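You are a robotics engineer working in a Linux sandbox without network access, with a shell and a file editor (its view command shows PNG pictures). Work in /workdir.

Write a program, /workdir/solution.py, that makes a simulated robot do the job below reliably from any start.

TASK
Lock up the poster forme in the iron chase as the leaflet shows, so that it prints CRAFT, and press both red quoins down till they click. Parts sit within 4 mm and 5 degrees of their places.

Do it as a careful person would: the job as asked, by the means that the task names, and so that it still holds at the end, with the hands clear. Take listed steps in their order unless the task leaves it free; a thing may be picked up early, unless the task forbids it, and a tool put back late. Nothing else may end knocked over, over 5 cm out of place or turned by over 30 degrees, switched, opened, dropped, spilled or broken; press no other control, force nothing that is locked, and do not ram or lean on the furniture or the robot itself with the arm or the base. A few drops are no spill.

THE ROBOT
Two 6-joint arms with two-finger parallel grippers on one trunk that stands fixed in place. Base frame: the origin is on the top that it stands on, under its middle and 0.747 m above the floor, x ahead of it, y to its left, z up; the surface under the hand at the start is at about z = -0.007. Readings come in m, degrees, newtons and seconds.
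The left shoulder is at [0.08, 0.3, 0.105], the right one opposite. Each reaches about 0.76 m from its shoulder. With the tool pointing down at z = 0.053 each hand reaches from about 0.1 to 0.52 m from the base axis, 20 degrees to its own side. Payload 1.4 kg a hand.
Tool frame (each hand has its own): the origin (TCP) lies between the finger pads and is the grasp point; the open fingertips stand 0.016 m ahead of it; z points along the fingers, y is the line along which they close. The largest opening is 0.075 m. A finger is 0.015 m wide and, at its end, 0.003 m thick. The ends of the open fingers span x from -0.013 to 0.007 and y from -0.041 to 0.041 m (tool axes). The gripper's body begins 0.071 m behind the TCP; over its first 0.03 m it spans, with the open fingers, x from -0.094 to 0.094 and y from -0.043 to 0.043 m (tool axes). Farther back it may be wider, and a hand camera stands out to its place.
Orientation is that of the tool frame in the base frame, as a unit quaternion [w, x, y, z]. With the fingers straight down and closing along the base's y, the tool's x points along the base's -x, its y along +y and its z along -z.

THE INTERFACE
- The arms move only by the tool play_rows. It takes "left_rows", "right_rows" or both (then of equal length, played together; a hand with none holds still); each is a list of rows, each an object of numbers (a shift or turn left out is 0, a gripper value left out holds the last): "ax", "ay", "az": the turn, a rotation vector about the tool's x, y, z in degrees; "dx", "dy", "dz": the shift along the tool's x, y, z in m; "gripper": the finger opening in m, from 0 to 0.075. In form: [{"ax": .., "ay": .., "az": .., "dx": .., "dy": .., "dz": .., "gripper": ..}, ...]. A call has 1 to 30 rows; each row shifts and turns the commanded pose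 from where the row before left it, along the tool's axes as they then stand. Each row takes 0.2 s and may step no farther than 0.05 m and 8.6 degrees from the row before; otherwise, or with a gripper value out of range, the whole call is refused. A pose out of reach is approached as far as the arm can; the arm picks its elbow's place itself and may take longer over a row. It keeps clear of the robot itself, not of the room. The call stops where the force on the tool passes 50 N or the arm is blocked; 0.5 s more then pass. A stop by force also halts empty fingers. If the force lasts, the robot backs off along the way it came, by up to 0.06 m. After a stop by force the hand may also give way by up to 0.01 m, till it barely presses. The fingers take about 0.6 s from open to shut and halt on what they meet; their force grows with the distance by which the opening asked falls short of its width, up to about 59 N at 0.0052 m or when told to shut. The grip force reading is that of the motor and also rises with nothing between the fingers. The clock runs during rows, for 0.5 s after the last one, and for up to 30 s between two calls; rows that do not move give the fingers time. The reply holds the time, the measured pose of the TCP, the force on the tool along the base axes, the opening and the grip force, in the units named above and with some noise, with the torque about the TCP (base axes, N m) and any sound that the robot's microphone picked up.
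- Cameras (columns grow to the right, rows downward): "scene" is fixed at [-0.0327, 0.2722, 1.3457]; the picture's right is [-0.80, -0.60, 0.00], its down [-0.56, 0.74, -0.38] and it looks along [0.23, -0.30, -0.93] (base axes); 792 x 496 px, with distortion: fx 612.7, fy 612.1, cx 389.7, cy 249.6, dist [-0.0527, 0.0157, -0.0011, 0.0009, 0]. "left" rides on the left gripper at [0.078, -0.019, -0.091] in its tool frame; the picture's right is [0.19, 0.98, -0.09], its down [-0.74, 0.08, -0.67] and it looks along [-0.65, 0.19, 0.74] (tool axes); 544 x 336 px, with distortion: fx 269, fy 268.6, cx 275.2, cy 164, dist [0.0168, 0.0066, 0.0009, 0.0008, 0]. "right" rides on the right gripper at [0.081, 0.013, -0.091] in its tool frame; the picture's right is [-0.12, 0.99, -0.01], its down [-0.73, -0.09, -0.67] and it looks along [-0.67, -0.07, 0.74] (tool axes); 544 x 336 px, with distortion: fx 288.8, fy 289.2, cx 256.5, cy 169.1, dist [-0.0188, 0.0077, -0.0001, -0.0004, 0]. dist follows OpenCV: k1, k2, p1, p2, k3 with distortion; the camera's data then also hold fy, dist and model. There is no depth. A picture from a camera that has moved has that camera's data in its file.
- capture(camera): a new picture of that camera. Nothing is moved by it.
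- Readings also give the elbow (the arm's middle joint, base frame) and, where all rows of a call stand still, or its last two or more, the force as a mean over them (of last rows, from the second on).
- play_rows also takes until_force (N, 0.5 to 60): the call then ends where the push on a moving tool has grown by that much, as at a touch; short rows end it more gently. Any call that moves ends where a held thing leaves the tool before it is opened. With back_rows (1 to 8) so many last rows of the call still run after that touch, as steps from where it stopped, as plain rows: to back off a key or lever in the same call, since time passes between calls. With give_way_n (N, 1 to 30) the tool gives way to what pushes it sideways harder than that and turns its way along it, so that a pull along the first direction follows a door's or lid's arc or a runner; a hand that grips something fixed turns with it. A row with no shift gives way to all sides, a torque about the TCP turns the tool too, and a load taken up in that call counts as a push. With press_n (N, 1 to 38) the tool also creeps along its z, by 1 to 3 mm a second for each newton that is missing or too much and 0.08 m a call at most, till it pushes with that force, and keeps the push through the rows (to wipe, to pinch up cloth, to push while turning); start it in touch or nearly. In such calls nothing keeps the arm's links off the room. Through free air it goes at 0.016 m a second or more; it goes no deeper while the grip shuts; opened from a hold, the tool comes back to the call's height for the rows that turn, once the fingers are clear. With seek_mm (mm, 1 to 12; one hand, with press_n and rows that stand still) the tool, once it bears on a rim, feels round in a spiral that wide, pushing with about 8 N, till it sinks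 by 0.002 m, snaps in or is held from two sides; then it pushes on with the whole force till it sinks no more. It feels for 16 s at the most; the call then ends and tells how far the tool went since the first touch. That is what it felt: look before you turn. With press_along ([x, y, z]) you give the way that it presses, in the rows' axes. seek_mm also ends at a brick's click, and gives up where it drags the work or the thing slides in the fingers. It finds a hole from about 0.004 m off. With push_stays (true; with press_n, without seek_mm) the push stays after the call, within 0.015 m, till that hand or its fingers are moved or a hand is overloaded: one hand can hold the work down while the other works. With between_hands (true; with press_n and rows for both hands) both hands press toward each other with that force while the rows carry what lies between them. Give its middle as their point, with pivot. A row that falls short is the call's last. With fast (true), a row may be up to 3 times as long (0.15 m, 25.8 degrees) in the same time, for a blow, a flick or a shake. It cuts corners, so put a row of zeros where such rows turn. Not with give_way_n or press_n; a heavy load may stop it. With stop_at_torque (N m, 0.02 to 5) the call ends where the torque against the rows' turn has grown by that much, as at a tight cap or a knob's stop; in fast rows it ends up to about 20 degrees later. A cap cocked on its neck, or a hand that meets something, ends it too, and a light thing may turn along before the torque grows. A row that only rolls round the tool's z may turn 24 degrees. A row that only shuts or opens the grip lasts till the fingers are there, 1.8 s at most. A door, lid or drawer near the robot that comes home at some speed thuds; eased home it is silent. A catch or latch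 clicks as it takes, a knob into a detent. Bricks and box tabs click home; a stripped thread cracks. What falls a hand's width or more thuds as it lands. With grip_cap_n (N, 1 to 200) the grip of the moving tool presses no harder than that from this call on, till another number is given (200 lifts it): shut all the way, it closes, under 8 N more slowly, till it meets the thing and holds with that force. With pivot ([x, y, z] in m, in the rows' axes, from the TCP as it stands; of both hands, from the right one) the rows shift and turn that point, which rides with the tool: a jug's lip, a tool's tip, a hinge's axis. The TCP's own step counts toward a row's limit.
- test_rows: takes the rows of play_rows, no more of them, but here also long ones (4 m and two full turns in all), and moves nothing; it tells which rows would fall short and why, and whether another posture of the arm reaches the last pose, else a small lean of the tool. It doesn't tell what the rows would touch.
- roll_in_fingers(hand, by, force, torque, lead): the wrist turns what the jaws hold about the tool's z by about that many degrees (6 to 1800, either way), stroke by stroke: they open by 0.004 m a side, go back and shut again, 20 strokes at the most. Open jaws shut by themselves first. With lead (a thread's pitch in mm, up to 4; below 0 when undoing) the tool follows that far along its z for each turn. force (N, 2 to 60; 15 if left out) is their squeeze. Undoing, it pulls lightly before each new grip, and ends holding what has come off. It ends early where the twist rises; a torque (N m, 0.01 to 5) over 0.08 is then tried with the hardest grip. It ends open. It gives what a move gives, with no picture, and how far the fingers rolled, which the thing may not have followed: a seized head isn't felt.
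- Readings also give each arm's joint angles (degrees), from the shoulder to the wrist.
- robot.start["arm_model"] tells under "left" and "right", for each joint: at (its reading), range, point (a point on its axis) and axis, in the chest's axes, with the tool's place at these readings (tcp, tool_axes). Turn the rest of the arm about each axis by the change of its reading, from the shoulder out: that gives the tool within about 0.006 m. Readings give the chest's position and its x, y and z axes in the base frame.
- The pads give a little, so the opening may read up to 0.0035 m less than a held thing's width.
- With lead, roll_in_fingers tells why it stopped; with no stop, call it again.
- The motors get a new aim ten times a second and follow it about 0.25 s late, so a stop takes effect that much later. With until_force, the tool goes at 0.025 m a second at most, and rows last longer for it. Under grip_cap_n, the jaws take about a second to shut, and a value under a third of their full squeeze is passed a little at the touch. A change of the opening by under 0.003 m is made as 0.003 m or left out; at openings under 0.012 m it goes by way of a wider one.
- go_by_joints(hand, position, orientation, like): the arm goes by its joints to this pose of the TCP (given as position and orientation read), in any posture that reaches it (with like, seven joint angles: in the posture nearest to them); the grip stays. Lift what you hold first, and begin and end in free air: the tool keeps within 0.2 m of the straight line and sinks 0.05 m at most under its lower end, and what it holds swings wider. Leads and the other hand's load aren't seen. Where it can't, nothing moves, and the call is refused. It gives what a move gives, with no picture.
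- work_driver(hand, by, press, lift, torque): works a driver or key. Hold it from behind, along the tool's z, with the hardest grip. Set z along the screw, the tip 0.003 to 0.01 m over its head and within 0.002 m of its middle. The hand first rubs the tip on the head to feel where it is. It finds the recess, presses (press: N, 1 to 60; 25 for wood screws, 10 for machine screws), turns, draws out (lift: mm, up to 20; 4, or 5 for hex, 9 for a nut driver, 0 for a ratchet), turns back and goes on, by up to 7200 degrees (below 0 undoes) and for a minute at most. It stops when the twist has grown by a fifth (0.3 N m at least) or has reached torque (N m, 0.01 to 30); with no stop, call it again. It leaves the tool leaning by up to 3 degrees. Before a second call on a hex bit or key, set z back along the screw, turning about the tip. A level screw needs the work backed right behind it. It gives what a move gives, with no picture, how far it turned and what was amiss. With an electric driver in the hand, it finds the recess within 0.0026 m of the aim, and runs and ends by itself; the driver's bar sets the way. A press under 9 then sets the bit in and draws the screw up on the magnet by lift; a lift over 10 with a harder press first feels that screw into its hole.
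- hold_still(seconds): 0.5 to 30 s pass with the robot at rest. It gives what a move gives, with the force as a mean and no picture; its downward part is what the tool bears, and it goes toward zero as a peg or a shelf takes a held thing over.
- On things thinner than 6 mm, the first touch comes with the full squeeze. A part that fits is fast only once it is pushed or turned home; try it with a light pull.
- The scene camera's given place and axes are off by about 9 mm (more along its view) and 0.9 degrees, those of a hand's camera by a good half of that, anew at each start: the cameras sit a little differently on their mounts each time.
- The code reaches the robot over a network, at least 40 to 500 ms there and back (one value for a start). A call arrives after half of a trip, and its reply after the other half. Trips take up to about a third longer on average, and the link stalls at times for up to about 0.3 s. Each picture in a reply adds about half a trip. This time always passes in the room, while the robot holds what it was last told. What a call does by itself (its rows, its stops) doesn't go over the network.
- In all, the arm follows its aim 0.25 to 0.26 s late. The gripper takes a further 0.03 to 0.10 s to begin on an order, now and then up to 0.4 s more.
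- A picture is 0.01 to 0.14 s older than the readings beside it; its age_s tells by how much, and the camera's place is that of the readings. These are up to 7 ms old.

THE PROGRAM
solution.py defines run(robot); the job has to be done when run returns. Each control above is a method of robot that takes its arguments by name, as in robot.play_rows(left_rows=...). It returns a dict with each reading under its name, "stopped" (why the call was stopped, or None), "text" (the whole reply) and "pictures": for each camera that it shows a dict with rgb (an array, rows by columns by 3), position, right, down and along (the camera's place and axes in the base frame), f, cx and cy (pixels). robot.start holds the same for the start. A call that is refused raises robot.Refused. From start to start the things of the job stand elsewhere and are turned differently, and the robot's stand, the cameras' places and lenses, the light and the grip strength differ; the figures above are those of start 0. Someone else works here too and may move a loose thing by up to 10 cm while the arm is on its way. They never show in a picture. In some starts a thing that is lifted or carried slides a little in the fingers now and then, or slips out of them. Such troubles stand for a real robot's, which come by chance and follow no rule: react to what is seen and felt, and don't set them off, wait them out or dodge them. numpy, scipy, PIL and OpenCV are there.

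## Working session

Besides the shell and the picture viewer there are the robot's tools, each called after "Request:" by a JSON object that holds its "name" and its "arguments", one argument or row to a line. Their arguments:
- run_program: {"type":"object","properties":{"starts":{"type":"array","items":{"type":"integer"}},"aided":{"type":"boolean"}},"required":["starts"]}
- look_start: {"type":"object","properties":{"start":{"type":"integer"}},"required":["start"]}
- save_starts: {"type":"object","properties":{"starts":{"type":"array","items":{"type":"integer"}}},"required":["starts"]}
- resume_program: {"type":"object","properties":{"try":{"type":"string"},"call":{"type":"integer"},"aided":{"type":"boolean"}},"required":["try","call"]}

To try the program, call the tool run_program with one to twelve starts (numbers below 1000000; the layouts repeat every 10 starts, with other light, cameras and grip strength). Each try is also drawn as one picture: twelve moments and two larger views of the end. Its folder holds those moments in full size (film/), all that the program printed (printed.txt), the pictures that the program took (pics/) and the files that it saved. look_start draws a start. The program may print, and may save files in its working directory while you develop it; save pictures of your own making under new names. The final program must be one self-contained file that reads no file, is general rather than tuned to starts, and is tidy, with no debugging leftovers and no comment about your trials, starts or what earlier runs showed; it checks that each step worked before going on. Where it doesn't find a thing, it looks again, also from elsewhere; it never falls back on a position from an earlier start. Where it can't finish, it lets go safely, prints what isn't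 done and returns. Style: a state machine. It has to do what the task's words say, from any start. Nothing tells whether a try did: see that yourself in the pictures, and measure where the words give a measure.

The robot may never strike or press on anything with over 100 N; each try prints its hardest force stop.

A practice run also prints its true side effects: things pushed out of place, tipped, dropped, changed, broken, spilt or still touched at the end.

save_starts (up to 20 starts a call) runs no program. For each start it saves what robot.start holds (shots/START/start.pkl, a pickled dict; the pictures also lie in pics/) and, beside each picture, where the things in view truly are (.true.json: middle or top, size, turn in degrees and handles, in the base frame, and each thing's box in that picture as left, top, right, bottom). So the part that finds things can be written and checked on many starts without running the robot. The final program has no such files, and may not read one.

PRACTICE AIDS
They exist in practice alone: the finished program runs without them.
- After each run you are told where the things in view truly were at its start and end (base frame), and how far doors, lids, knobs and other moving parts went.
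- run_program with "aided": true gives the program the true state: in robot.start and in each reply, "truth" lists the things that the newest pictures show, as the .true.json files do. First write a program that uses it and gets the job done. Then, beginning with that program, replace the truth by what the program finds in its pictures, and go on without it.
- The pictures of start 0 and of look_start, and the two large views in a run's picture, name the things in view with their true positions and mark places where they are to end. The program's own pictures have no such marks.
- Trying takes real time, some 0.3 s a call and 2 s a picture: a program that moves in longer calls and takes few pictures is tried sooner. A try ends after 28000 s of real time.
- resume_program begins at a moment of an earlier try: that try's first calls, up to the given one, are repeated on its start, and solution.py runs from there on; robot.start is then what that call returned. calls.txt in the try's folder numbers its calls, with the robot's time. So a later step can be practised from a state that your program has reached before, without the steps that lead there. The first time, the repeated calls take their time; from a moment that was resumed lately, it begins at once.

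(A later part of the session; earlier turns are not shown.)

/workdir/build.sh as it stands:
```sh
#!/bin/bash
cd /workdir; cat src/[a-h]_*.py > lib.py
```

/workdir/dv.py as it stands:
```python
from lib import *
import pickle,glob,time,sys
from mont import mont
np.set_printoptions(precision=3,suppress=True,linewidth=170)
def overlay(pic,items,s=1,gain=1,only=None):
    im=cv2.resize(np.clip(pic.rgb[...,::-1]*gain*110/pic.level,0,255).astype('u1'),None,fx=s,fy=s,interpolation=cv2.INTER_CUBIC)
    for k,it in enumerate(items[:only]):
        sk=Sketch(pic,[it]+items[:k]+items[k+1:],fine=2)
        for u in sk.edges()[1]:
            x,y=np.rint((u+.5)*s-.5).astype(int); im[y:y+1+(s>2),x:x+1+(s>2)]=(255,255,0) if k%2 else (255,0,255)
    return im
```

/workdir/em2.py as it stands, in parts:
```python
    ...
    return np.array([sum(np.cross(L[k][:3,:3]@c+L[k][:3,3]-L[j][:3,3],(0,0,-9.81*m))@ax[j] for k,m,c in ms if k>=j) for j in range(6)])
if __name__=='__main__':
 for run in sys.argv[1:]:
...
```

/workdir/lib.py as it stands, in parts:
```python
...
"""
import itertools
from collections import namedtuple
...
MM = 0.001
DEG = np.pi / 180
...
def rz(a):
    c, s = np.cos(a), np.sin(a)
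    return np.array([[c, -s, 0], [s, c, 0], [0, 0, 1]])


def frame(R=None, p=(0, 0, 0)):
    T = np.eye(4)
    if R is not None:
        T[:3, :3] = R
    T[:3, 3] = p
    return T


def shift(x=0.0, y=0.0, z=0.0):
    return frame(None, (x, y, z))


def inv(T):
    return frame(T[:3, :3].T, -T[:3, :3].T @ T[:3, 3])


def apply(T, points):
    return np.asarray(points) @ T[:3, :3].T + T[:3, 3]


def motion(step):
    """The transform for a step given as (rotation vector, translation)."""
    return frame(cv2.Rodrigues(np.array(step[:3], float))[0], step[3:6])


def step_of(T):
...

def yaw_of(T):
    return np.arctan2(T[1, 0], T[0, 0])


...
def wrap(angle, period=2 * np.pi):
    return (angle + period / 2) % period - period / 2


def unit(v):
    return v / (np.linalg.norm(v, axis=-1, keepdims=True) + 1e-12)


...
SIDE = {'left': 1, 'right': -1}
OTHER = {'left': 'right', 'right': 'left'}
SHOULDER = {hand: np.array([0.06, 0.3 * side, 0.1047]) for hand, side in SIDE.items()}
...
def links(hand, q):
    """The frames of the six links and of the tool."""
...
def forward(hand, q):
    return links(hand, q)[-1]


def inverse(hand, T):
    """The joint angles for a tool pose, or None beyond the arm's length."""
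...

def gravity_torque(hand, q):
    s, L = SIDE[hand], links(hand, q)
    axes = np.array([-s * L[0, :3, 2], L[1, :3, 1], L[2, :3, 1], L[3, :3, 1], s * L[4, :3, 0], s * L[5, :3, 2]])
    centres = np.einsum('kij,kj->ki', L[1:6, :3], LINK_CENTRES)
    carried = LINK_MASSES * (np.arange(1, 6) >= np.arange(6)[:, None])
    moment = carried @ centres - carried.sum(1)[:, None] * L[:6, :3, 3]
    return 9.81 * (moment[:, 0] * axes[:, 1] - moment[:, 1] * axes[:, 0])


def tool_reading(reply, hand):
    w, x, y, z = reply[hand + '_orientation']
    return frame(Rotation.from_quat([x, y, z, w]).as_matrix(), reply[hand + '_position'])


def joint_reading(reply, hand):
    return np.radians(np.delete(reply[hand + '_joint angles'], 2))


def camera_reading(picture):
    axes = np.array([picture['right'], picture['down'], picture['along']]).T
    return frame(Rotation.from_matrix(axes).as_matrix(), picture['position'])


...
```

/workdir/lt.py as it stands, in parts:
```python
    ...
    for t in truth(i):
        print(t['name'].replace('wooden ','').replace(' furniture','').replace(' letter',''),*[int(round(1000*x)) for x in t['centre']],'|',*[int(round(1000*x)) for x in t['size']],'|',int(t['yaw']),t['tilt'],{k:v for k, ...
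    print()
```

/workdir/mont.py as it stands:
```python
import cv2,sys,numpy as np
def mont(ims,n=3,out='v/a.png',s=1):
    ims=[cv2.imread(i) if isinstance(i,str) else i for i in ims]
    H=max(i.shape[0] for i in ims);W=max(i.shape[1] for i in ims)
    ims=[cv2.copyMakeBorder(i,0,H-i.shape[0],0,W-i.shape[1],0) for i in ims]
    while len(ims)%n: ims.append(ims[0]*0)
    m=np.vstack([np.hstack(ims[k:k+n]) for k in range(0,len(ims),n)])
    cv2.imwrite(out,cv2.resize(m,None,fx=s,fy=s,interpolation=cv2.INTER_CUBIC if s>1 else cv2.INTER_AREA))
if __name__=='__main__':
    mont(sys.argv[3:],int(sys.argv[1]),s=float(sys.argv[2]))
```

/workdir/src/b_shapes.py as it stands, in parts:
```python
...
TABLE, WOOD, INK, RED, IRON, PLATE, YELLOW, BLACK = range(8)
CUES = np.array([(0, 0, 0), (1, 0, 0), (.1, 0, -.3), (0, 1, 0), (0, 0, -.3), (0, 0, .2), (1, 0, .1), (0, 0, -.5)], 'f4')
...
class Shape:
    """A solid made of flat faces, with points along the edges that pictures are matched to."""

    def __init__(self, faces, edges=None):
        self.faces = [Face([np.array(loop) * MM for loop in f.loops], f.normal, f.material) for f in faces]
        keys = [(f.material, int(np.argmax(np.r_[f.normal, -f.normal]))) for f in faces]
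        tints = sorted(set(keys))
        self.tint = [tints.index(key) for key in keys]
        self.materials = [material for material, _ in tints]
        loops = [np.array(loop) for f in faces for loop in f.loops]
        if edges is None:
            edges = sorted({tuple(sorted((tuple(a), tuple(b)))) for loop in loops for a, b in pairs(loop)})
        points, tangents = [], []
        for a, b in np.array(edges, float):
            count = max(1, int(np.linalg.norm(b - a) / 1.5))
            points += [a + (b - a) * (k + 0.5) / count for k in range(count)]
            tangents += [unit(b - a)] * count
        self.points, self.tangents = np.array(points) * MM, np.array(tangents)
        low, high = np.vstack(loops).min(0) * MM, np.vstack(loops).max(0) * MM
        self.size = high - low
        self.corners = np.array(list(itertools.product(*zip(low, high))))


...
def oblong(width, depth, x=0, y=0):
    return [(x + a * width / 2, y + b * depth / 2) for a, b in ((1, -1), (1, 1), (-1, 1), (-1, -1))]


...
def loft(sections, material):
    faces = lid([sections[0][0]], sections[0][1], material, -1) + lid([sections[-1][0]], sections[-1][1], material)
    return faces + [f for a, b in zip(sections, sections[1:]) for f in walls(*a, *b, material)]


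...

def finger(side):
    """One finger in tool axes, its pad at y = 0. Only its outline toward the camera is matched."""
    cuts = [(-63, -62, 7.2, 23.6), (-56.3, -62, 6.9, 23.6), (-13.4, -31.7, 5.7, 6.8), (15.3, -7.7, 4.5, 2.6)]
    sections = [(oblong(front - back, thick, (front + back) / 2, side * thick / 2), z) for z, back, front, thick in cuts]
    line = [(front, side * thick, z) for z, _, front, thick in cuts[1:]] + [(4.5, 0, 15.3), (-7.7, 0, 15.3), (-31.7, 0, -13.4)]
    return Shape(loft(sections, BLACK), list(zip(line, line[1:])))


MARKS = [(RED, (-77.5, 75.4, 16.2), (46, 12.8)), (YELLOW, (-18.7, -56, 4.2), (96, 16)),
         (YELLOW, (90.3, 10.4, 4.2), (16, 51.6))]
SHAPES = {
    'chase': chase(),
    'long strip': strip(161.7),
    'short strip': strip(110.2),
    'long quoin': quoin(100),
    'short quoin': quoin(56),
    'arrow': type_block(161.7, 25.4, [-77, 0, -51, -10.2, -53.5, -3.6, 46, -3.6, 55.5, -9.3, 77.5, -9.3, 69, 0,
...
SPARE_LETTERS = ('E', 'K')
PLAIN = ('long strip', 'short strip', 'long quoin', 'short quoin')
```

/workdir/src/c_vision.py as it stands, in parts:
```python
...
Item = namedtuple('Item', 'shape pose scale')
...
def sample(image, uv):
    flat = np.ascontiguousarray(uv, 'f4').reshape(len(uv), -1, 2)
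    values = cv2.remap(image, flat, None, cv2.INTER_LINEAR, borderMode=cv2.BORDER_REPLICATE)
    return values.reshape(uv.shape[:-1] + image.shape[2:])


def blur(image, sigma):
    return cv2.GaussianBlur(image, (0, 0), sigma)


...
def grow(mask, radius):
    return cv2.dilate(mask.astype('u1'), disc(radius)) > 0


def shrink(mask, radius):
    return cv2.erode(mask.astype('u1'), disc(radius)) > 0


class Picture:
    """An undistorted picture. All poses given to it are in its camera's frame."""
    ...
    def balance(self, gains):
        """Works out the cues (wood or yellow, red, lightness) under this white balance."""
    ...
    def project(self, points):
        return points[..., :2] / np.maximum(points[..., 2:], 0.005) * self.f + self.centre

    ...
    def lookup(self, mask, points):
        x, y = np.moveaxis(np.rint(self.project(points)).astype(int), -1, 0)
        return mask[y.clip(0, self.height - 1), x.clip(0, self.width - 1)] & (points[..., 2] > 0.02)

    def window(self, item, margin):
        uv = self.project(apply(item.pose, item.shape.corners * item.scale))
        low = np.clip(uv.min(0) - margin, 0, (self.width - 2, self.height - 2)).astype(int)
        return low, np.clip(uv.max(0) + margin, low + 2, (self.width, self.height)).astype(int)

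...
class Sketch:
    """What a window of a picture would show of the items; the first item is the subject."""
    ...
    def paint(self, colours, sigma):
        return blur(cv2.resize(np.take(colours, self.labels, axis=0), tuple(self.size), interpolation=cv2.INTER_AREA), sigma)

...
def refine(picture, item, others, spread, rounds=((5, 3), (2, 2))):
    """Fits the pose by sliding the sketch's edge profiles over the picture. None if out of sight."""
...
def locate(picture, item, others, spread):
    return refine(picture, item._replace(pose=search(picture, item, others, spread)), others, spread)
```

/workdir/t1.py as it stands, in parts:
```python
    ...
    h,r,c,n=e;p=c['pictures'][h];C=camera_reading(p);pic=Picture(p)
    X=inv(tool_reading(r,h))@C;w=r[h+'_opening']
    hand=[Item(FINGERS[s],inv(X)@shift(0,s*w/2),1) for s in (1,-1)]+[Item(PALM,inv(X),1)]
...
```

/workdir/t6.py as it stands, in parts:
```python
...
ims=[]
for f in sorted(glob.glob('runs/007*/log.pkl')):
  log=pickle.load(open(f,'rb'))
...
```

View /workdir/v/a.png

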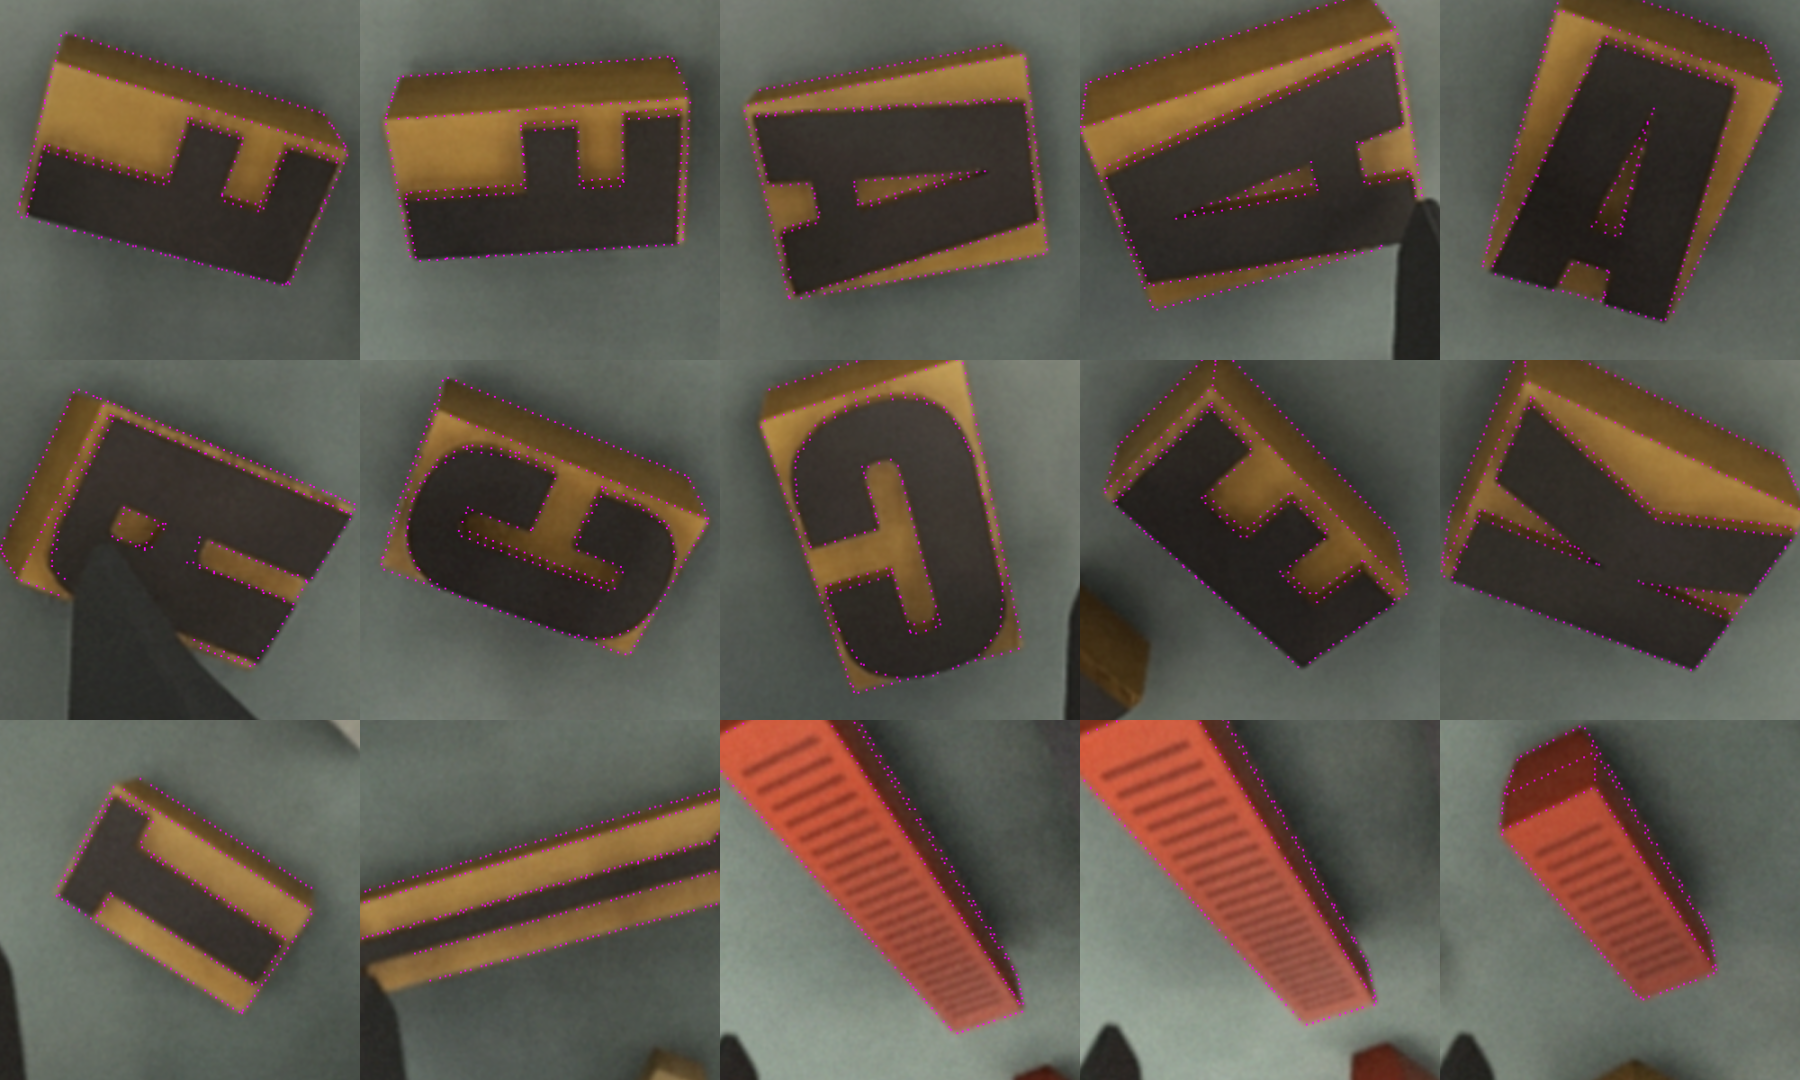

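```bash
cd /workdir && python3 - <<'E'
import re
s=open('src/b_shapes.py').read()
a=s.index('def finger(side)');b=s.index('MARKS = ')
s=s[:a]+'''@functools.lru_cache(64)
def gripper(opening):
    """The hand in tool axes. Only the fingers' outline toward the camera is matched."""
    cuts = [(-64, -62, 7.2, 23.6), (-56.3, -62, 6.9, 23.6), (-13.4, -31.7, 5.7, 6.8), (15.3, -7.7, 4.5, 2.6)]
    faces, edges = loft([(oblong(90, 86, -31), -75), (oblong(90, 86, -31), -64)], BLACK), []
    for side in (1, -1):
        pad = side * opening / 2
        faces += loft([(oblong(front - back, thick, (front + back) / 2, pad + side * thick / 2), z)
                       for z, back, front, thick in cuts], BLACK)
        line = [(front, pad + side * thick, z) for z, _, front, thick in cuts[1:]]
        line += [(4.5, pad, 15.3), (-7.7, pad, 15.3), (-31.7, pad, -13.4)][:3 if opening > 20 else 1]
        edges += zip(line, line[1:])
    return Shape(faces, edges)


'''+s[b:]
s=re.sub(r'FINGERS = .*\nPALM = .*\n','',s)
open('src/b_shapes.py','w').write(s)
s=open('src/a_geo.py').read()
s=s.replace('import itertools','import functools\nimport itertools')
s=s.replace('''def yaw_of(T)''','''def adjoint(T):
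    """Turns a step in the frame T into the same step in the frame that T is given in."""
    A = np.zeros((6, 6))
    A[:3, :3] = A[3:, 3:] = T[:3, :3]
    A[3:, :3] = np.cross(T[:3, 3], T[:3, :3].T).T
    return A


def yaw_of(T)''')
a=s.index('def gravity_torque');b=s.index('    centres = np.einsum')
s=s[:a]+'''def joint_axes(hand, L):
    s = SIDE[hand]
    return np.array([-s * L[0, :3, 2], L[1, :3, 1], L[2, :3, 1], L[3, :3, 1], s * L[4, :3, 0], s * L[5, :3, 2]])


def gravity_torque(hand, q):
    L = links(hand, q)
    axes = joint_axes(hand, L)
'''+s[b:]
open('src/a_geo.py','w').write(s)
E
cat >> src/c_vision.py <<'E'


def rank(picture, candidates, uv, margin):
    """Slides each candidate over the picture: (how much it explains, the share of it met, pose) for each."""
    x, y = np.rint(uv).astype(int)
    around = np.s_[max(y - 70, 0):y + 70, max(x - 70, 0):x + 70]
    ground = np.median(picture.cues[around][picture.clear[around], 2])
    dark = np.clip((ground - picture.cues[..., 2] - 0.05) / 0.25, 0, 1) * (1 - picture.cues[..., :2].sum(2))
    signs = np.dstack([picture.cues[..., :2], 0.6 * dark, np.ones_like(dark)]) * picture.clear[..., None]
    signs = np.pad(signs, ((margin, margin), (margin, margin), (0, 0)))
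    expected = np.c_[CUES[:, :2], 0.6 * (CUES[:, 2] < 0)].astype('f4')
    results = []
    for item in candidates:
        low, high = picture.window(item, 2)
        sketch = Sketch(picture, [item], (low, high), 2 if (high - low).max() < 70 else 1)
        model = sketch.paint(expected[sketch.materials], 0.8)
        energy = (model ** 2).sum(2)
        region = signs[low[1]:high[1] + 2 * margin, low[0]:high[0] + 2 * margin]
        _, gain, _, at = cv2.minMaxLoc(cv2.matchTemplate(region, np.dstack([2 * model, -energy]), cv2.TM_CCORR))
        slide = (np.array(at) - margin) * item.pose[2, 3] / picture.f
        results.append((gain, gain / (energy.sum() + 1), shift(*slide) @ item.pose))
    return results
E
cat > src/d_world.py <<'E'


# --------------------------------------------------------------- world model

class Body:
    """A frame with an uncertain pose on its parent: the table (None), a hand or another body."""

    def __init__(self, kind, slot):
        self.kind, self.slot, self.shape = kind, slot, SHAPES.get(kind)
        self.parent, self.pose, self.sightings = None, np.eye(4), 0


View = namedtuple('View', 'hand joints sway opening picture')
JOINT_ERRORS = np.array([[.06] * 6, [.002, .002, .002, .01, .01, .01], [.003] * 6, [.003] * 6, [.002] * 6])


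def lying(place, turn):
    """The uncertainty of a thing that lies flat."""
    return [.002, .002, turn, place, place, 0.2 * MM]


class World:
    """A Kalman filter over the arms' errors, the scale of the job and the poses of its things.

    A joint's true angle is its reading plus an offset, a sag under load, play toward the
    load, play against the last motion, and a drift that fades as the arm moves on.
    """

    def __init__(self, start):
        self.scale, self.P = 1.0, np.array([[0.04 ** 2]])
        self.frames, self.things, self.gains = [], [], {}
        self.errors, self.error_slot, self.base, self.mount, self.given_mount, self.posture = {}, {}, {}, {}, {}, {}
        for hand in SIDE:
            self.errors[hand], self.error_slot[hand] = np.zeros(JOINT_ERRORS.shape), self.extend(JOINT_ERRORS.size)
            self.given_mount[hand] = inv(tool_reading(start, hand)) @ camera_reading(start['pictures'][hand])
            self.base[hand] = self.add('base', None, shift(*SHOULDER[hand]), np.zeros(6))
            self.mount[hand] = self.add('mount', hand, self.given_mount[hand], [.007] * 3 + [.004, .004, .008])
            self.posture[hand] = joint_reading(start, hand)
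        self.loosen()

    def extend(self, count):
        self.P = np.pad(self.P, (0, count))
        return slice(len(self.P) - count, len(self.P))

    def forget(self, slot, sigmas):
        self.P[slot] = self.P[:, slot] = 0
        self.P[slot, slot] = np.diag(np.square(sigmas))

    def add(self, kind, parent, pose, sigmas):
        body = Body(kind, self.extend(6))
        self.frames.append(body)
        if body.shape:
            self.things.append(body)
        self.put(body, parent, pose, sigmas)
        return body

    def put(self, body, parent, pose, sigmas):
        body.parent, body.pose = parent, pose
        self.forget(body.slot, sigmas)

    def doubt(self, body, place, turn):
        self.P[body.slot, body.slot] += np.diag(np.square([0, 0, turn, place, place, 0]))

    def loosen(self):
        """Keeps the estimates but drops their certainty, so that the pictures can be weighed afresh."""
        self.forget(slice(0, 1), [0.04])
        for hand in SIDE:
            self.forget(self.error_slot[hand], JOINT_ERRORS.ravel())
            self.forget(self.base[hand].slot, [.02, .02, .001, .015, .015, .015])
        for body in self.things:
            self.put(body, None, flat(body.pose), lying(0.03, 0.1))

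    def all(self, kind):
        return [body for body in self.things if body.kind == kind]

    def joint_causes(self, hand, q, sway):
        torque = gravity_torque(hand, q)
        return np.array([np.ones(6), torque, np.tanh(torque / 0.05), sway, np.ones(6)])

    def joint_error(self, hand, q, sway):
        return (self.errors[hand] * self.joint_causes(hand, q, sway)).sum(0)

    def stand(self, hand):
        return self.base[hand].pose @ shift(*-SHOULDER[hand])

    def tool(self, hand, q, sway):
        return self.stand(hand) @ forward(hand, q + self.joint_error(hand, q, sway))

    def linearised(self, body, view):
        """The pose of a body (or of the view's hand) over the table, and its derivative by the state."""
        J = np.zeros((6, len(self.P)))
        if body is None:
            return np.eye(4), J
        if body == view.hand:
            causes = self.joint_causes(body, view.joints, view.sway)
            L = self.stand(body) @ links(body, view.joints + (self.errors[body] * causes).sum(0))
            axes = joint_axes(body, L)
            twists = np.c_[axes, np.cross(L[:6, :3, 3], axes)].T
            J[:, self.error_slot[body]] = np.hstack([twists * cause for cause in causes])
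            J[:, self.base[body].slot] = adjoint(self.base[body].pose)
            return L[-1], J
        T, J = self.linearised(body.parent, view)
        J[:, body.slot] += adjoint(T @ body.pose)
        return T @ body.pose, J

    def camera(self, view):
        return self.tool(view.hand, view.joints, view.sway) @ self.mount[view.hand].pose

    def place_of(self, body):
        return body.pose if body.parent is None else body.parent.pose @ body.pose

    def expect(self, view, body):
        """The body (or the hand) as the view should show it, and the derivative of that pose."""
        (camera, by_camera), (pose, by_pose) = (self.linearised(b, view) for b in (self.mount[view.hand], body))
        relative, J = inv(camera) @ pose, adjoint(inv(pose)) @ (by_pose - by_camera)
        if body == view.hand:
            return Item(gripper(round(view.opening / MM, 1)), relative, 1), J
        J[3:, 0] = -relative[:3, :3].T @ relative[:3, 3] / self.scale
        return Item(body.shape, relative, self.scale), J

    def scenery(self, view, but=None):
        camera, held = inv(self.camera(view)), inv(self.mount[view.hand].pose)
        items = [Item(b.shape, held @ b.pose if b.parent == view.hand else camera @ self.place_of(b), self.scale)
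                 for b in self.things if b is not but and b.parent != OTHER[view.hand]]
        return [item for item in items if apply(item.pose, item.shape.corners)[:, 2].min() > 0.005]

    def attend(self, view):
        """Makes this the view in hand: the drift fades, and the fingers are masked."""
        keep = 0.97 * np.exp(-np.abs(view.joints - self.posture[view.hand]).max() / (25 * DEG))
        self.posture[view.hand] = view.joints
        drift = slice(self.error_slot[view.hand].stop - 6, self.error_slot[view.hand].stop)
        self.errors[view.hand][-1] *= keep
        self.P[drift] *= keep
        self.P[:, drift] *= keep
        self.P[drift, drift] += np.diag(JOINT_ERRORS[-1] ** 2) * (1 - keep ** 2)
        view.picture.clear = view.picture.valid & ~grow(covered(view.picture, [self.expect(view, view.hand)[0]]), 5)

    def fuse(self, view, body, match, limit=np.inf):
        """Takes a match in, unless it surprises by more than the limit."""
        item, J = self.expect(view, body)
        lever = self.P @ J.T
        spread = J @ lever
        blend = np.linalg.inv(np.eye(6) + match.information @ spread)
        pull = -blend @ (match.information @ step_of(inv(match.pose) @ item.pose) + match.gradient)
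        if pull @ spread @ pull > limit:
            return False
        change = lever @ pull
        self.P -= lever @ blend @ match.information @ lever.T
        self.P = (self.P + self.P.T) / 2
        self.scale += change[0]
        for hand in SIDE:
            self.errors[hand] += change[self.error_slot[hand]].reshape(-1, 6)
        for other in self.frames:
            other.pose = other.pose @ motion(change[other.slot])
        return True

    def in_sight(self, view, body):
        item = self.expect(view, body)[0]
        return view.picture.lookup(view.picture.clear, apply(item.pose, item.shape.points[::5] * item.scale)).mean()

    def measure(self, view, body, slack=0.0):
        """Looks for the body where it is expected, or up to about `slack` from there."""
        if self.in_sight(view, body) < 0.2:
            return False
        for loose in sorted({0.0, slack / 2}):
            item, J = self.expect(view, body)
            turn = min(2 * loose / body.shape.size.max(), 0.15)
            spread = 2 * J @ self.P @ J.T + np.diag(np.square(lying(0.5 * MM + loose, 0.005 + turn)))
            match = locate(view.picture, item, self.scenery(view, body), spread)
            if convincing(match, body.kind):
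                self.doubt(body, loose, turn)
                if self.fuse(view, body, match, 40):
                    body.sightings += 1
                    return True
        return False

    def fit_hand(self, views):
        """Finds where the camera sits on the hand, and its white balance, from the grey fingers."""
        greys = []
        for view in views:
            item, J = self.expect(view, view.hand)
            match = locate(view.picture, item, [], J @ self.P @ J.T + np.diag([0] * 3 + [MM ** 2] * 3))
            if match and match.support > 0.5:
                self.fuse(view, view.hand, match)
            greys.append(view.picture.rgb[shrink(covered(view.picture, [item]), 10)].mean(0))
        grey = np.mean(greys, 0)
        self.gains[views[0].hand] = grey.mean() / grey


def flat(pose, z=0.0):
    """The pose laid flat at that height."""
    return frame(rz(yaw_of(pose)), (*pose[:2, 3], z))


def covered(picture, items):
    if not items:
        return np.zeros_like(picture.valid)
    return Sketch(picture, items, (np.zeros(2, int), np.array([picture.width, picture.height])), 1).labels > 0


def convincing(match, kind):
    return match is not None and match.count > 20 and match.support > 0.6 and match.misfit < 0.35


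# ------------------------------------------------------------ finding things

Blob = namedtuple('Blob', 'uv spot length width whole')


def on_plane(camera, picture, uv, z):
    rays = picture.rays(uv) @ camera[:3, :3].T
    return camera[:3, 3] + rays * (z - camera[2, 3]) / np.minimum(rays[..., 2:], -1e-3)


def blobs(camera, picture, mask):
    """The patches of a mask that could be parts lying within reach."""
    found, inner = [], shrink(picture.clear, 2)
    for contour in cv2.findContours(mask.astype('u1'), cv2.RETR_EXTERNAL, cv2.CHAIN_APPROX_NONE)[0]:
        uv = contour[:, 0]
        middle, sides, _ = cv2.minAreaRect(on_plane(camera, picture, uv, 0.015)[:, :2].astype('f4'))
        spot = np.array([*middle, 0.015])
        near = min(np.linalg.norm(spot[:2] - shoulder[:2]) for shoulder in SHOULDER.values()) < 0.63
        steep = np.linalg.norm(spot - camera[:3, 3]) < 1.9 * camera[2, 3]
        if near and steep and spot[0] > -0.08 and 0.025 < max(sides) < 0.3 and 0.008 < min(sides) < 0.13:
            found.append(Blob(picture.project(apply(inv(camera), spot)), spot, max(sides), min(sides),
                              inner[uv[:, 1], uv[:, 0]].all()))
    return found


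def free_spread(pose, tilt, turn, across, along):
    """A covariance that is wider along the line of sight."""
    sight = unit(pose[:3, :3].T @ pose[:3, 3])
    spread = np.diag(np.square([tilt, tilt, turn, across, across, across]))
    spread[3:, 3:] += np.outer(sight, sight) * along ** 2
    return spread


def find_chase(world, views):
    """Finds the chase anywhere in the views by the red mark on its rim: (view, match) or None."""
    guesses = []
    for view in views:
        camera, picture = world.camera(view), view.picture
        for blob in blobs(camera, picture, (picture.cues[..., 1] > 0.5) & picture.clear):
            if blob.length < 0.07 and blob.width < 0.025:
                mark = shift(*np.multiply(MARKS[0][1], -MM * world.scale))
                turned = [Item(SHAPES['chase'], inv(camera) @ frame(rz(a * DEG), blob.spot) @ mark, world.scale)
                          for a in range(0, 360, 8)]
                _, share, pose = max(rank(picture, turned, blob.uv, 8), key=lambda result: result[0])
                guesses.append((share, view, Item(SHAPES['chase'], pose, world.scale)))
    best = None
    for _, view, item in sorted(guesses, key=lambda guess: -guess[0])[:8]:
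        inside = [Item(b.shape, item.pose @ b.pose, world.scale) for b in world.things if isinstance(b.parent, Body)]
        match = locate(view.picture, item, inside, free_spread(item.pose, .05, .05, .004, .02))
        match = match and refine(view.picture, item._replace(pose=match.pose), inside,
                                 free_spread(item.pose, .05, .05, .004, .02))
        if convincing(match, 'chase') and (best is None or match.support ** 4 * match.count > best[0]):
            best = match.support ** 4 * match.count, view, match
    return best and best[1:]


def identify(world, view, blob):
    """The part that explains a blob best: (kind, match) or None."""
    camera, picture = world.camera(view), view.picture
    hue = sample(blur(picture.cues, 6), blob.uv[None])[0]
    kinds = [kind for kind, shape in SHAPES.items() if kind != 'chase' and ('quoin' in kind) == (hue[1] > hue[0])
             and shape.size.max() < 1.15 * blob.length + 0.015]
    margin = int((0.012 + blob.width / 4) * picture.f / np.linalg.norm(blob.spot - camera[:3, 3]))
    guesses = []
    for kind in kinds:
        shape = SHAPES[kind]
        turns = range(0, 180 if kind in PLAIN else 360, 15 if shape.size.max() < 0.06 else 6)
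        turned = [Item(shape, inv(camera) @ frame(rz(a * DEG), (*blob.spot[:2], 0)), world.scale) for a in turns]
        results = rank(picture, turned, blob.uv, margin)
        first = int(np.argmax([result[0] for result in results]))
        for k in {first, first if kind in PLAIN else (first + len(turns) // 2) % len(turns)}:
            guesses.append((*results[k], kind))
    guesses.sort(key=lambda guess: -guess[0])
    matches = []
    for gain, share, pose, kind in guesses[:5]:
        if share > 0.3 and gain > 0.7 * guesses[0][0]:
            match = locate(picture, Item(SHAPES[kind], pose, world.scale), world.scenery(view),
                           free_spread(pose, .02, .08, .002, 0.04 * pose[2, 3]))
            if convincing(match, kind):
                matches.append((kind, match))
    return max(matches, key=lambda m: m[1].support - 2 * m[1].misfit, default=None)


def discover(world, view):
    """Adds the parts that the view shows and the world lacks."""
    picture = view.picture
    warm = (picture.cues[..., :2].sum(2) > 0.4) & picture.clear & ~grow(covered(picture, world.scenery(view)), 4)
    radius = int(0.007 * picture.f / world.camera(view)[2, 3]) + 1
    for blob in blobs(world.camera(view), picture, shrink(grow(warm, radius), radius)):
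        found = blob.whole and identify(world, view, blob)
        if found:
            kind, match = found
            camera = world.camera(view)
            pose = camera @ match.pose
            pose[:3, 3] = on_plane(camera, picture, picture.project(match.pose[:3, 3]), 0)
            if not any(np.linalg.norm(b.pose[:2, 3] - pose[:2, 3]) < 0.02 for b in world.things if b.parent is None):
                body = world.add(kind, None, flat(pose), lying(0.03, 0.2))
                if kind not in SPARE_LETTERS:
                    world.fuse(view, body, match)


def map_table(world, views):
    """Calibrates both arms on the things in the views, and finds those things."""
    order = []
    for view in views:
        world.attend(view)
    for hand in SIDE:
        own = [view for view in views if view.hand == hand]
        found = find_chase(world, own)
        if not found:
            return False
        first, match = found
        world.attend(first)
        if not world.all('chase'):
            world.add('chase', None, flat(world.camera(first) @ match.pose), lying(0.1, 0.3))
        world.fuse(first, world.all('chase')[0], match)
        order += sorted(own, key=lambda view: np.abs(view.joints - first.joints).sum())
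    for searching in (False, True, False):
        for view in order:
            world.attend(view)
            for body in world.things:
                if body.kind not in SPARE_LETTERS:
                    world.measure(view, body)
            if searching:
                discover(world, view)
    return True
E
cat > t2.py <<'E'
from dv import *
import lib
def kind_of(n):
    return n.split()[1].upper() if 'letter' in n else 'arrow' if 'arrow' in n else 'chase' if 'chase' in n else n.replace('wedge ','').replace('furniture ','')
def load(f):
    log=pickle.load(open(f,'rb'));W=World(log[0][1]);views=[];last={h:np.zeros(6) for h in SIDE}
    def mk(e):
        h=e[0];p=e[2]['pictures'][h];q=inverse(h,camera_reading(p)@inv(W.given_mount[h]));sw=np.clip((q-last[h])/.01,-1,1);last[h]=q
        return View(h,q,sw,e[1][h+'_opening'],Picture(p))
    for h in SIDE:
        vs=[mk(e) for e in log if e[0]==h];W.fit_hand(vs[:4])
        for v in vs: v.picture.balance(W.gains[h])
        views+=vs[4:]
    return log,W,views
def compare(W,log):
    tr={}
    for e in log:
        for t in e[2].get('truth',[]):
            if kind_of(t['name']) in SHAPES: tr[(t['name'],round(t['centre'][0],2))]=t
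    out=[];A=[];B=[]
    for b in W.things:
        c=[t for t in tr.values() if np.linalg.norm(b.pose[:2,3]-t['centre'][:2])<.04]
        t=min(c,key=lambda t:np.linalg.norm(b.pose[:2,3]-t['centre'][:2])) if c else None
        if t is None: out.append(f'{b.kind}?{b.pose[:2,3].round(2)}n{b.sightings}')
        elif kind_of(t['name'])!=b.kind or abs(wrap(yaw_of(b.pose)/DEG-t['yaw']-90*(b.kind=='short quoin'),180 if b.kind in PLAIN else 360))>8: out.append(f"WRONG {b.kind} is {t['name']} tilt {t['tilt']} n{b.sightings}")
        elif b.kind not in SPARE_LETTERS: A.append(b.pose[:2,3]);B.append(t['centre'][:2])
    miss=[k for k in SHAPES if len(W.all(k))<1+(k=='long strip')]
    s=''
    if len(A)>2:
        a=np.array(A)@(1,1j);b=np.array(B)@(1,1j);k=np.polyfit(a,b,1);ch=[t for t in tr.values() if 'chase' in t['name']][0]
        s=f'sim scale {abs(k[0]):.4f} rot {np.angle(k[0])/DEG:.1f} res {abs(np.polyval(k,a)-b).max()*1000:.1f} true s {(ch["size"][0]+ch["size"][1])/.404:.3f}'
    print(f's {W.scale:.3f}',s,'missing',miss,out,'n',[b.sightings for b in W.things])
if __name__=='__main__':
  for f in sorted(glob.glob('runs/007*/log.pkl')):
    if len(sys.argv)>1 and f.split('start')[1].split('/')[0] not in sys.argv[1:]: continue
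    t0=time.time();log,W,views=load(f);ok=map_table(W,views);print(f[9:17],ok,round(time.time()-t0),end=' ');compare(W,log);sys.stdout.flush()
    if len(sys.argv)==2:
        ims=[]
        for v in views: W.attend(v);ims.append(overlay(v.picture,[W.expect(v,v.hand)[0]]+W.scenery(v)))
        mont(ims[:9],3);mont(ims[9:],3,'v/b.png')
E
./build.sh; export OMP_NUM_THREADS=1 OPENBLAS_NUM_THREADS=1; python3 t2.py 23
```

```text
start23/ True 30 s 0.947 sim scale 1.0055 rot -0.2 res 0.6 true s 0.953 missing ['long strip'] ['WRONG short strip is long furniture strip tilt 0 n7', 'C?[0.61 0.3 ]n1', 'E?[0.61 0.33]n0'] n [29, 7, 11, 15, 7, 5, 0, 16, 11, 10, 10, 1, 0]
```

```bash
cd /workdir
ls src
```

```text
a_geo.py
b_shapes.py
c_vision.py
d_world.py
dev.py
kin.py
```

View /workdir/v/b.png

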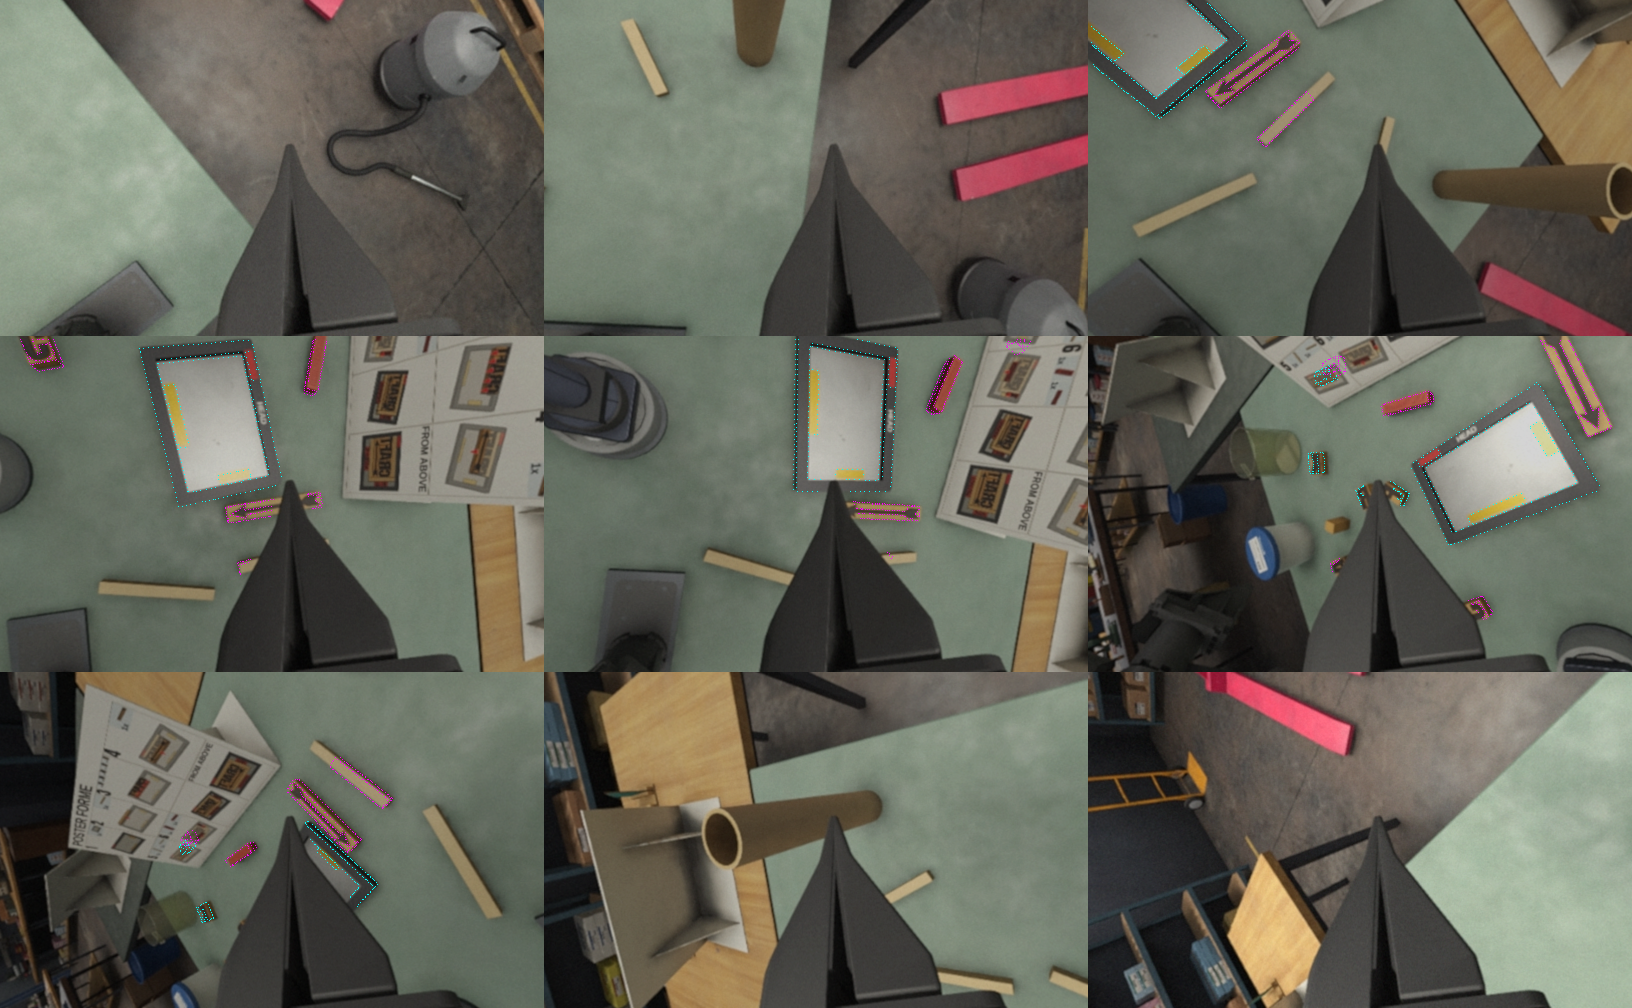

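```bash
cd /workdir && export OMP_NUM_THREADS=1 OPENBLAS_NUM_THREADS=1 && cat > t3.py <<'E'
from t2 import *
lib.discover=lambda w,v:None
res={}
for f in sorted(glob.glob('runs/007*/log.pkl')):
    log,W,views=load(f)
    if not map_table(W,views): print(f,'no chase');continue
    tr={(t['name'],round(t['centre'][0],2)):t for e in log for t in e[2].get('truth',[]) if kind_of(t['name']) in SHAPES}
    if not tr: continue
    po=lambda t:frame(rz((t['yaw']+90*('short wedge' in t['name']))*DEG),(*t['centre'][:2],0))
    G=W.things[0].pose@inv(po([t for t in tr.values() if 'chase' in t['name']][0]))
    for t in tr.values():
        k=kind_of(t['name'])
        if k not in('chase','K','E'): W.add(k,None,flat(G@po(t)),lying(.005,.03))
    for h in SIDE:
        S={}
        for v in views:
            if v.hand!=h: continue
            W.attend(v)
            for b in W.things:
                if W.in_sight(v,b)<.8: continue
                it,J=W.expect(v,b);m=locate(v.picture,it,[],J@W.P@J.T*2)
                if not m or m.support<.8: continue
                sk=Sketch(v.picture,[it._replace(pose=m.pose)]);M=sk.materials[sk.coarse]
                for mat in np.unique(M):
                    a=shrink(M==mat,1)&v.picture.clear[sk.crop]
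                    if a.sum()>15: S.setdefault(('table wood ink red iron plate yellow'.split()[mat] if not(mat==WOOD and 'strip' in b.kind) else 'strip'),[]).append(np.median(v.picture.hues[sk.crop][a],0))
        res[f[9:17]+h[0]]=S
pickle.dump(res,open('v/hues.pkl','wb'))
im=np.full((900,1000,3),255,'u1');col=dict(table=(0,160,0),wood=(0,120,220),ink=(0,0,0),red=(0,0,255),iron=(200,0,200),plate=(255,100,0),yellow=(0,220,220),strip=(200,200,0))
P=lambda a,b:(int(200+a*600),int(700-b*500))
for k in np.arange(-.4,1.5,.1): cv2.line(im,P(k,-1),P(k,2),(200,)*3 if abs(k)>.01 else 0);cv2.line(im,P(-1,k),P(2,k),(200,)*3 if abs(k)>.01 else 0)
for S in res.values():
    for k,L in S.items():
        for a,b,l in L: cv2.circle(im,P(a,b),1,col[k],-1)
cv2.imwrite('v/a.png',im)
for k in col: print(k,np.percentile([x[2] for S in res.values() for x in S.get(k,[])],[1,10,50,90,99]))
for n,S in res.items(): print(n,np.median(S['table'],0)[:2].round(2),np.median(S.get('strip',[[0,0]]),0)[:2].round(2),end=' ')
E
timeout 560 python3 t3.py
```

```text
table [-0.182 -0.084  0.044  0.145  0.497]
wood [-0.645 -0.501 -0.115  0.189  0.402]
ink [-0.764 -0.671 -0.513 -0.304 -0.102]
red [-0.621 -0.317 -0.144  0.057  0.28 ]
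iron [-0.455 -0.431 -0.319 -0.114 -0.008]
plate [0.246 0.374 0.455 0.701 0.723]
yellow [-0.201  0.043  0.256  0.45   0.579]
strip [-0.179  0.051  0.227  0.441  0.555]
start2/ll [-0.04  0.02] [0.07 0.27] start2/lr [-0.1   0.02] [0.04 0.3 ] start20/l [-0.05  0.04] [0.12 0.21] start20/r [-0.07  0.03] [0.11 0.15] start21/l [-0.09  0.07] [0.09 0.27] start21/r [-0.07  0.04] [0.09 0.21] start23/l [-0.07  0.04] [0.11 0.19] start23/r [-0.14  0.07] [0.05 0.2 ] start24/l [-0.06  0.02] [0.12 0.15] start24/r [-0.15  0.02] [0.03 0.15] start26/l [-0.1   0.04] [0.1  0.28] start26/r [-0.07  0.02] [0.12 0.23] start27/l [-0.07  0.03] [0.12 0.14] start27/r [-0.14  0.04] [0.05 0.14] start28/l [-0.09  0.06] [0.09 0.22] start28/r [-0.11  0.02] [0.06 0.15] start29/l [-0.07  0.02] [0. 0.] Traceback (most recent call last):
  File "/workdir/t3.py", line 37, in <module>
    for n,S in res.items(): print(n,np.median(S['table'],0)[:2].round(2),np.median(S.get('strip',[[0,0]]),0)[:2].round(2),end=' ')
                                              ~^^^^^^^^^
KeyError: 'table'
```

View /workdir/v/a.png

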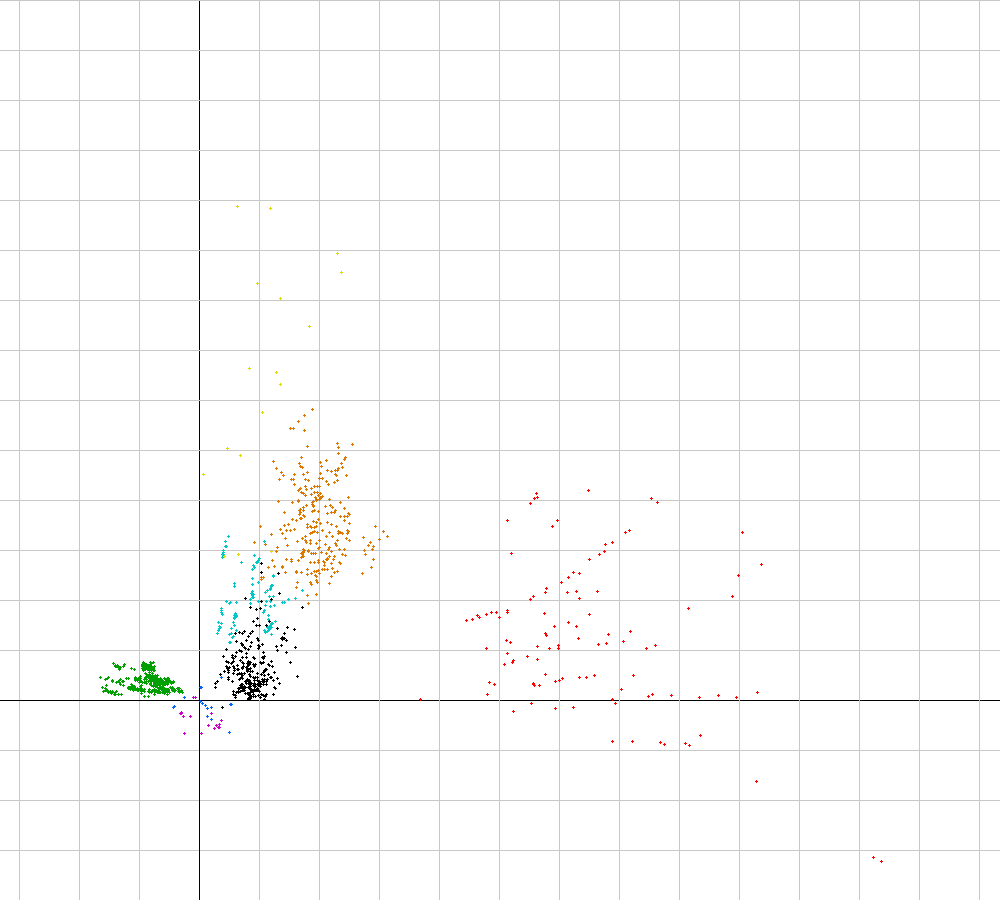

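```bash
cd /workdir && export OMP_NUM_THREADS=1 OPENBLAS_NUM_THREADS=1 && cat > ed.py <<'E'
def sub(f,a,b,n=1):
    import glob
    p=glob.glob(f'/workdir/src/{f}_*.py')[0];s=open(p).read()
    assert s.count(a)>=1 and (n==0 or s.count(a)==n),(f,s.count(a),a)
    open(p,'w').write(s.replace(a,b))
def between(f,a,b,new):
    import glob
    p=glob.glob(f'/workdir/src/{f}_*.py')[0];s=open(p).read()
    assert s.count(a)==1,(s.count(a),a)
    i=s.index(a);j=s.index(b,i+1) if b else len(s)
    open(p,'w').write(s[:i]+new+s[j:])
E
python3 - <<'E'
from ed import *
between('c','        smooth = blur(self.rgb, 0.7)','        self.cues = ','''        smooth = blur(self.rgb, 0.7)
        burnt = np.clip((smooth.max(2, keepdims=True) - 235) / 15, 0, 1)
        smooth = smooth * np.float32(gains)
        self.level = np.median(smooth[:self.height // 2])
        r, g, b = np.log(smooth + 0.06 * self.level).transpose(2, 0, 1)
        light = (r + g + b) / 3 - np.log(self.level)
        self.hues = np.dstack([r - g, g - b, light])
        red = np.clip((r - g - 0.25 * (g - b) - 0.2) / 0.15, 0, 1)
        warm = np.clip((r - b + 0.3 * np.minimum(light, 0) - 0.05 - 0.1 * burnt[..., 0]) / 0.16, 0, 1)
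''')
E
./build.sh; cat > t4.py <<'E'
from t2 import *
ims=[]
for f in sorted(glob.glob('runs/007*/log.pkl')):
    log,W,views=load(f)
    for v in views: W.attend(v)
    for h in SIDE:
        t0=time.time();r=find_chase(W,[v for v in views if v.hand==h])
        if not r: print(f,h,'none');continue
        v,m=r;print(f[9:17],h,round(m.support,2),m.count,round(m.misfit,2),round(time.time()-t0),end=' | ')
        im=overlay(v.picture,[Item(SHAPES['chase'],m.pose,1)],2);u=v.picture.project(m.pose[:3,3])*2
        ims.append(cv2.getRectSubPix(im,(440,440),tuple(u)))
mont(ims,5,s=.8)
E
python3 t4.py
```

```text
start2/l left 0.95 455 0.02 4 | start2/l right 0.99 485 0.03 1 | start20/ left 0.96 392 0.03 4 | start20/ right 0.94 494 0.02 3 | start21/ left 0.96 458 0.03 2 | start21/ right 0.95 337 0.02 4 | start23/ left 0.94 361 0.03 6 | start23/ right 0.98 271 0.02 2 | start24/ left 0.97 435 0.02 4 | runs/007_start24/log.pkl right none
start26/ left 0.97 304 0.02 2 | start26/ right 0.92 334 0.03 3 | start27/ left 0.98 453 0.02 4 | start27/ right 0.98 318 0.03 2 | start28/ left 1.0 416 0.02 3 | start28/ right 0.99 394 0.01 2 | start29/ left 1.0 355 0.03 5 | runs/007_start29/log.pkl right none
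start5/l left 0.98 406 0.02 2 | start5/l right 0.99 405 0.02 4 | 
```

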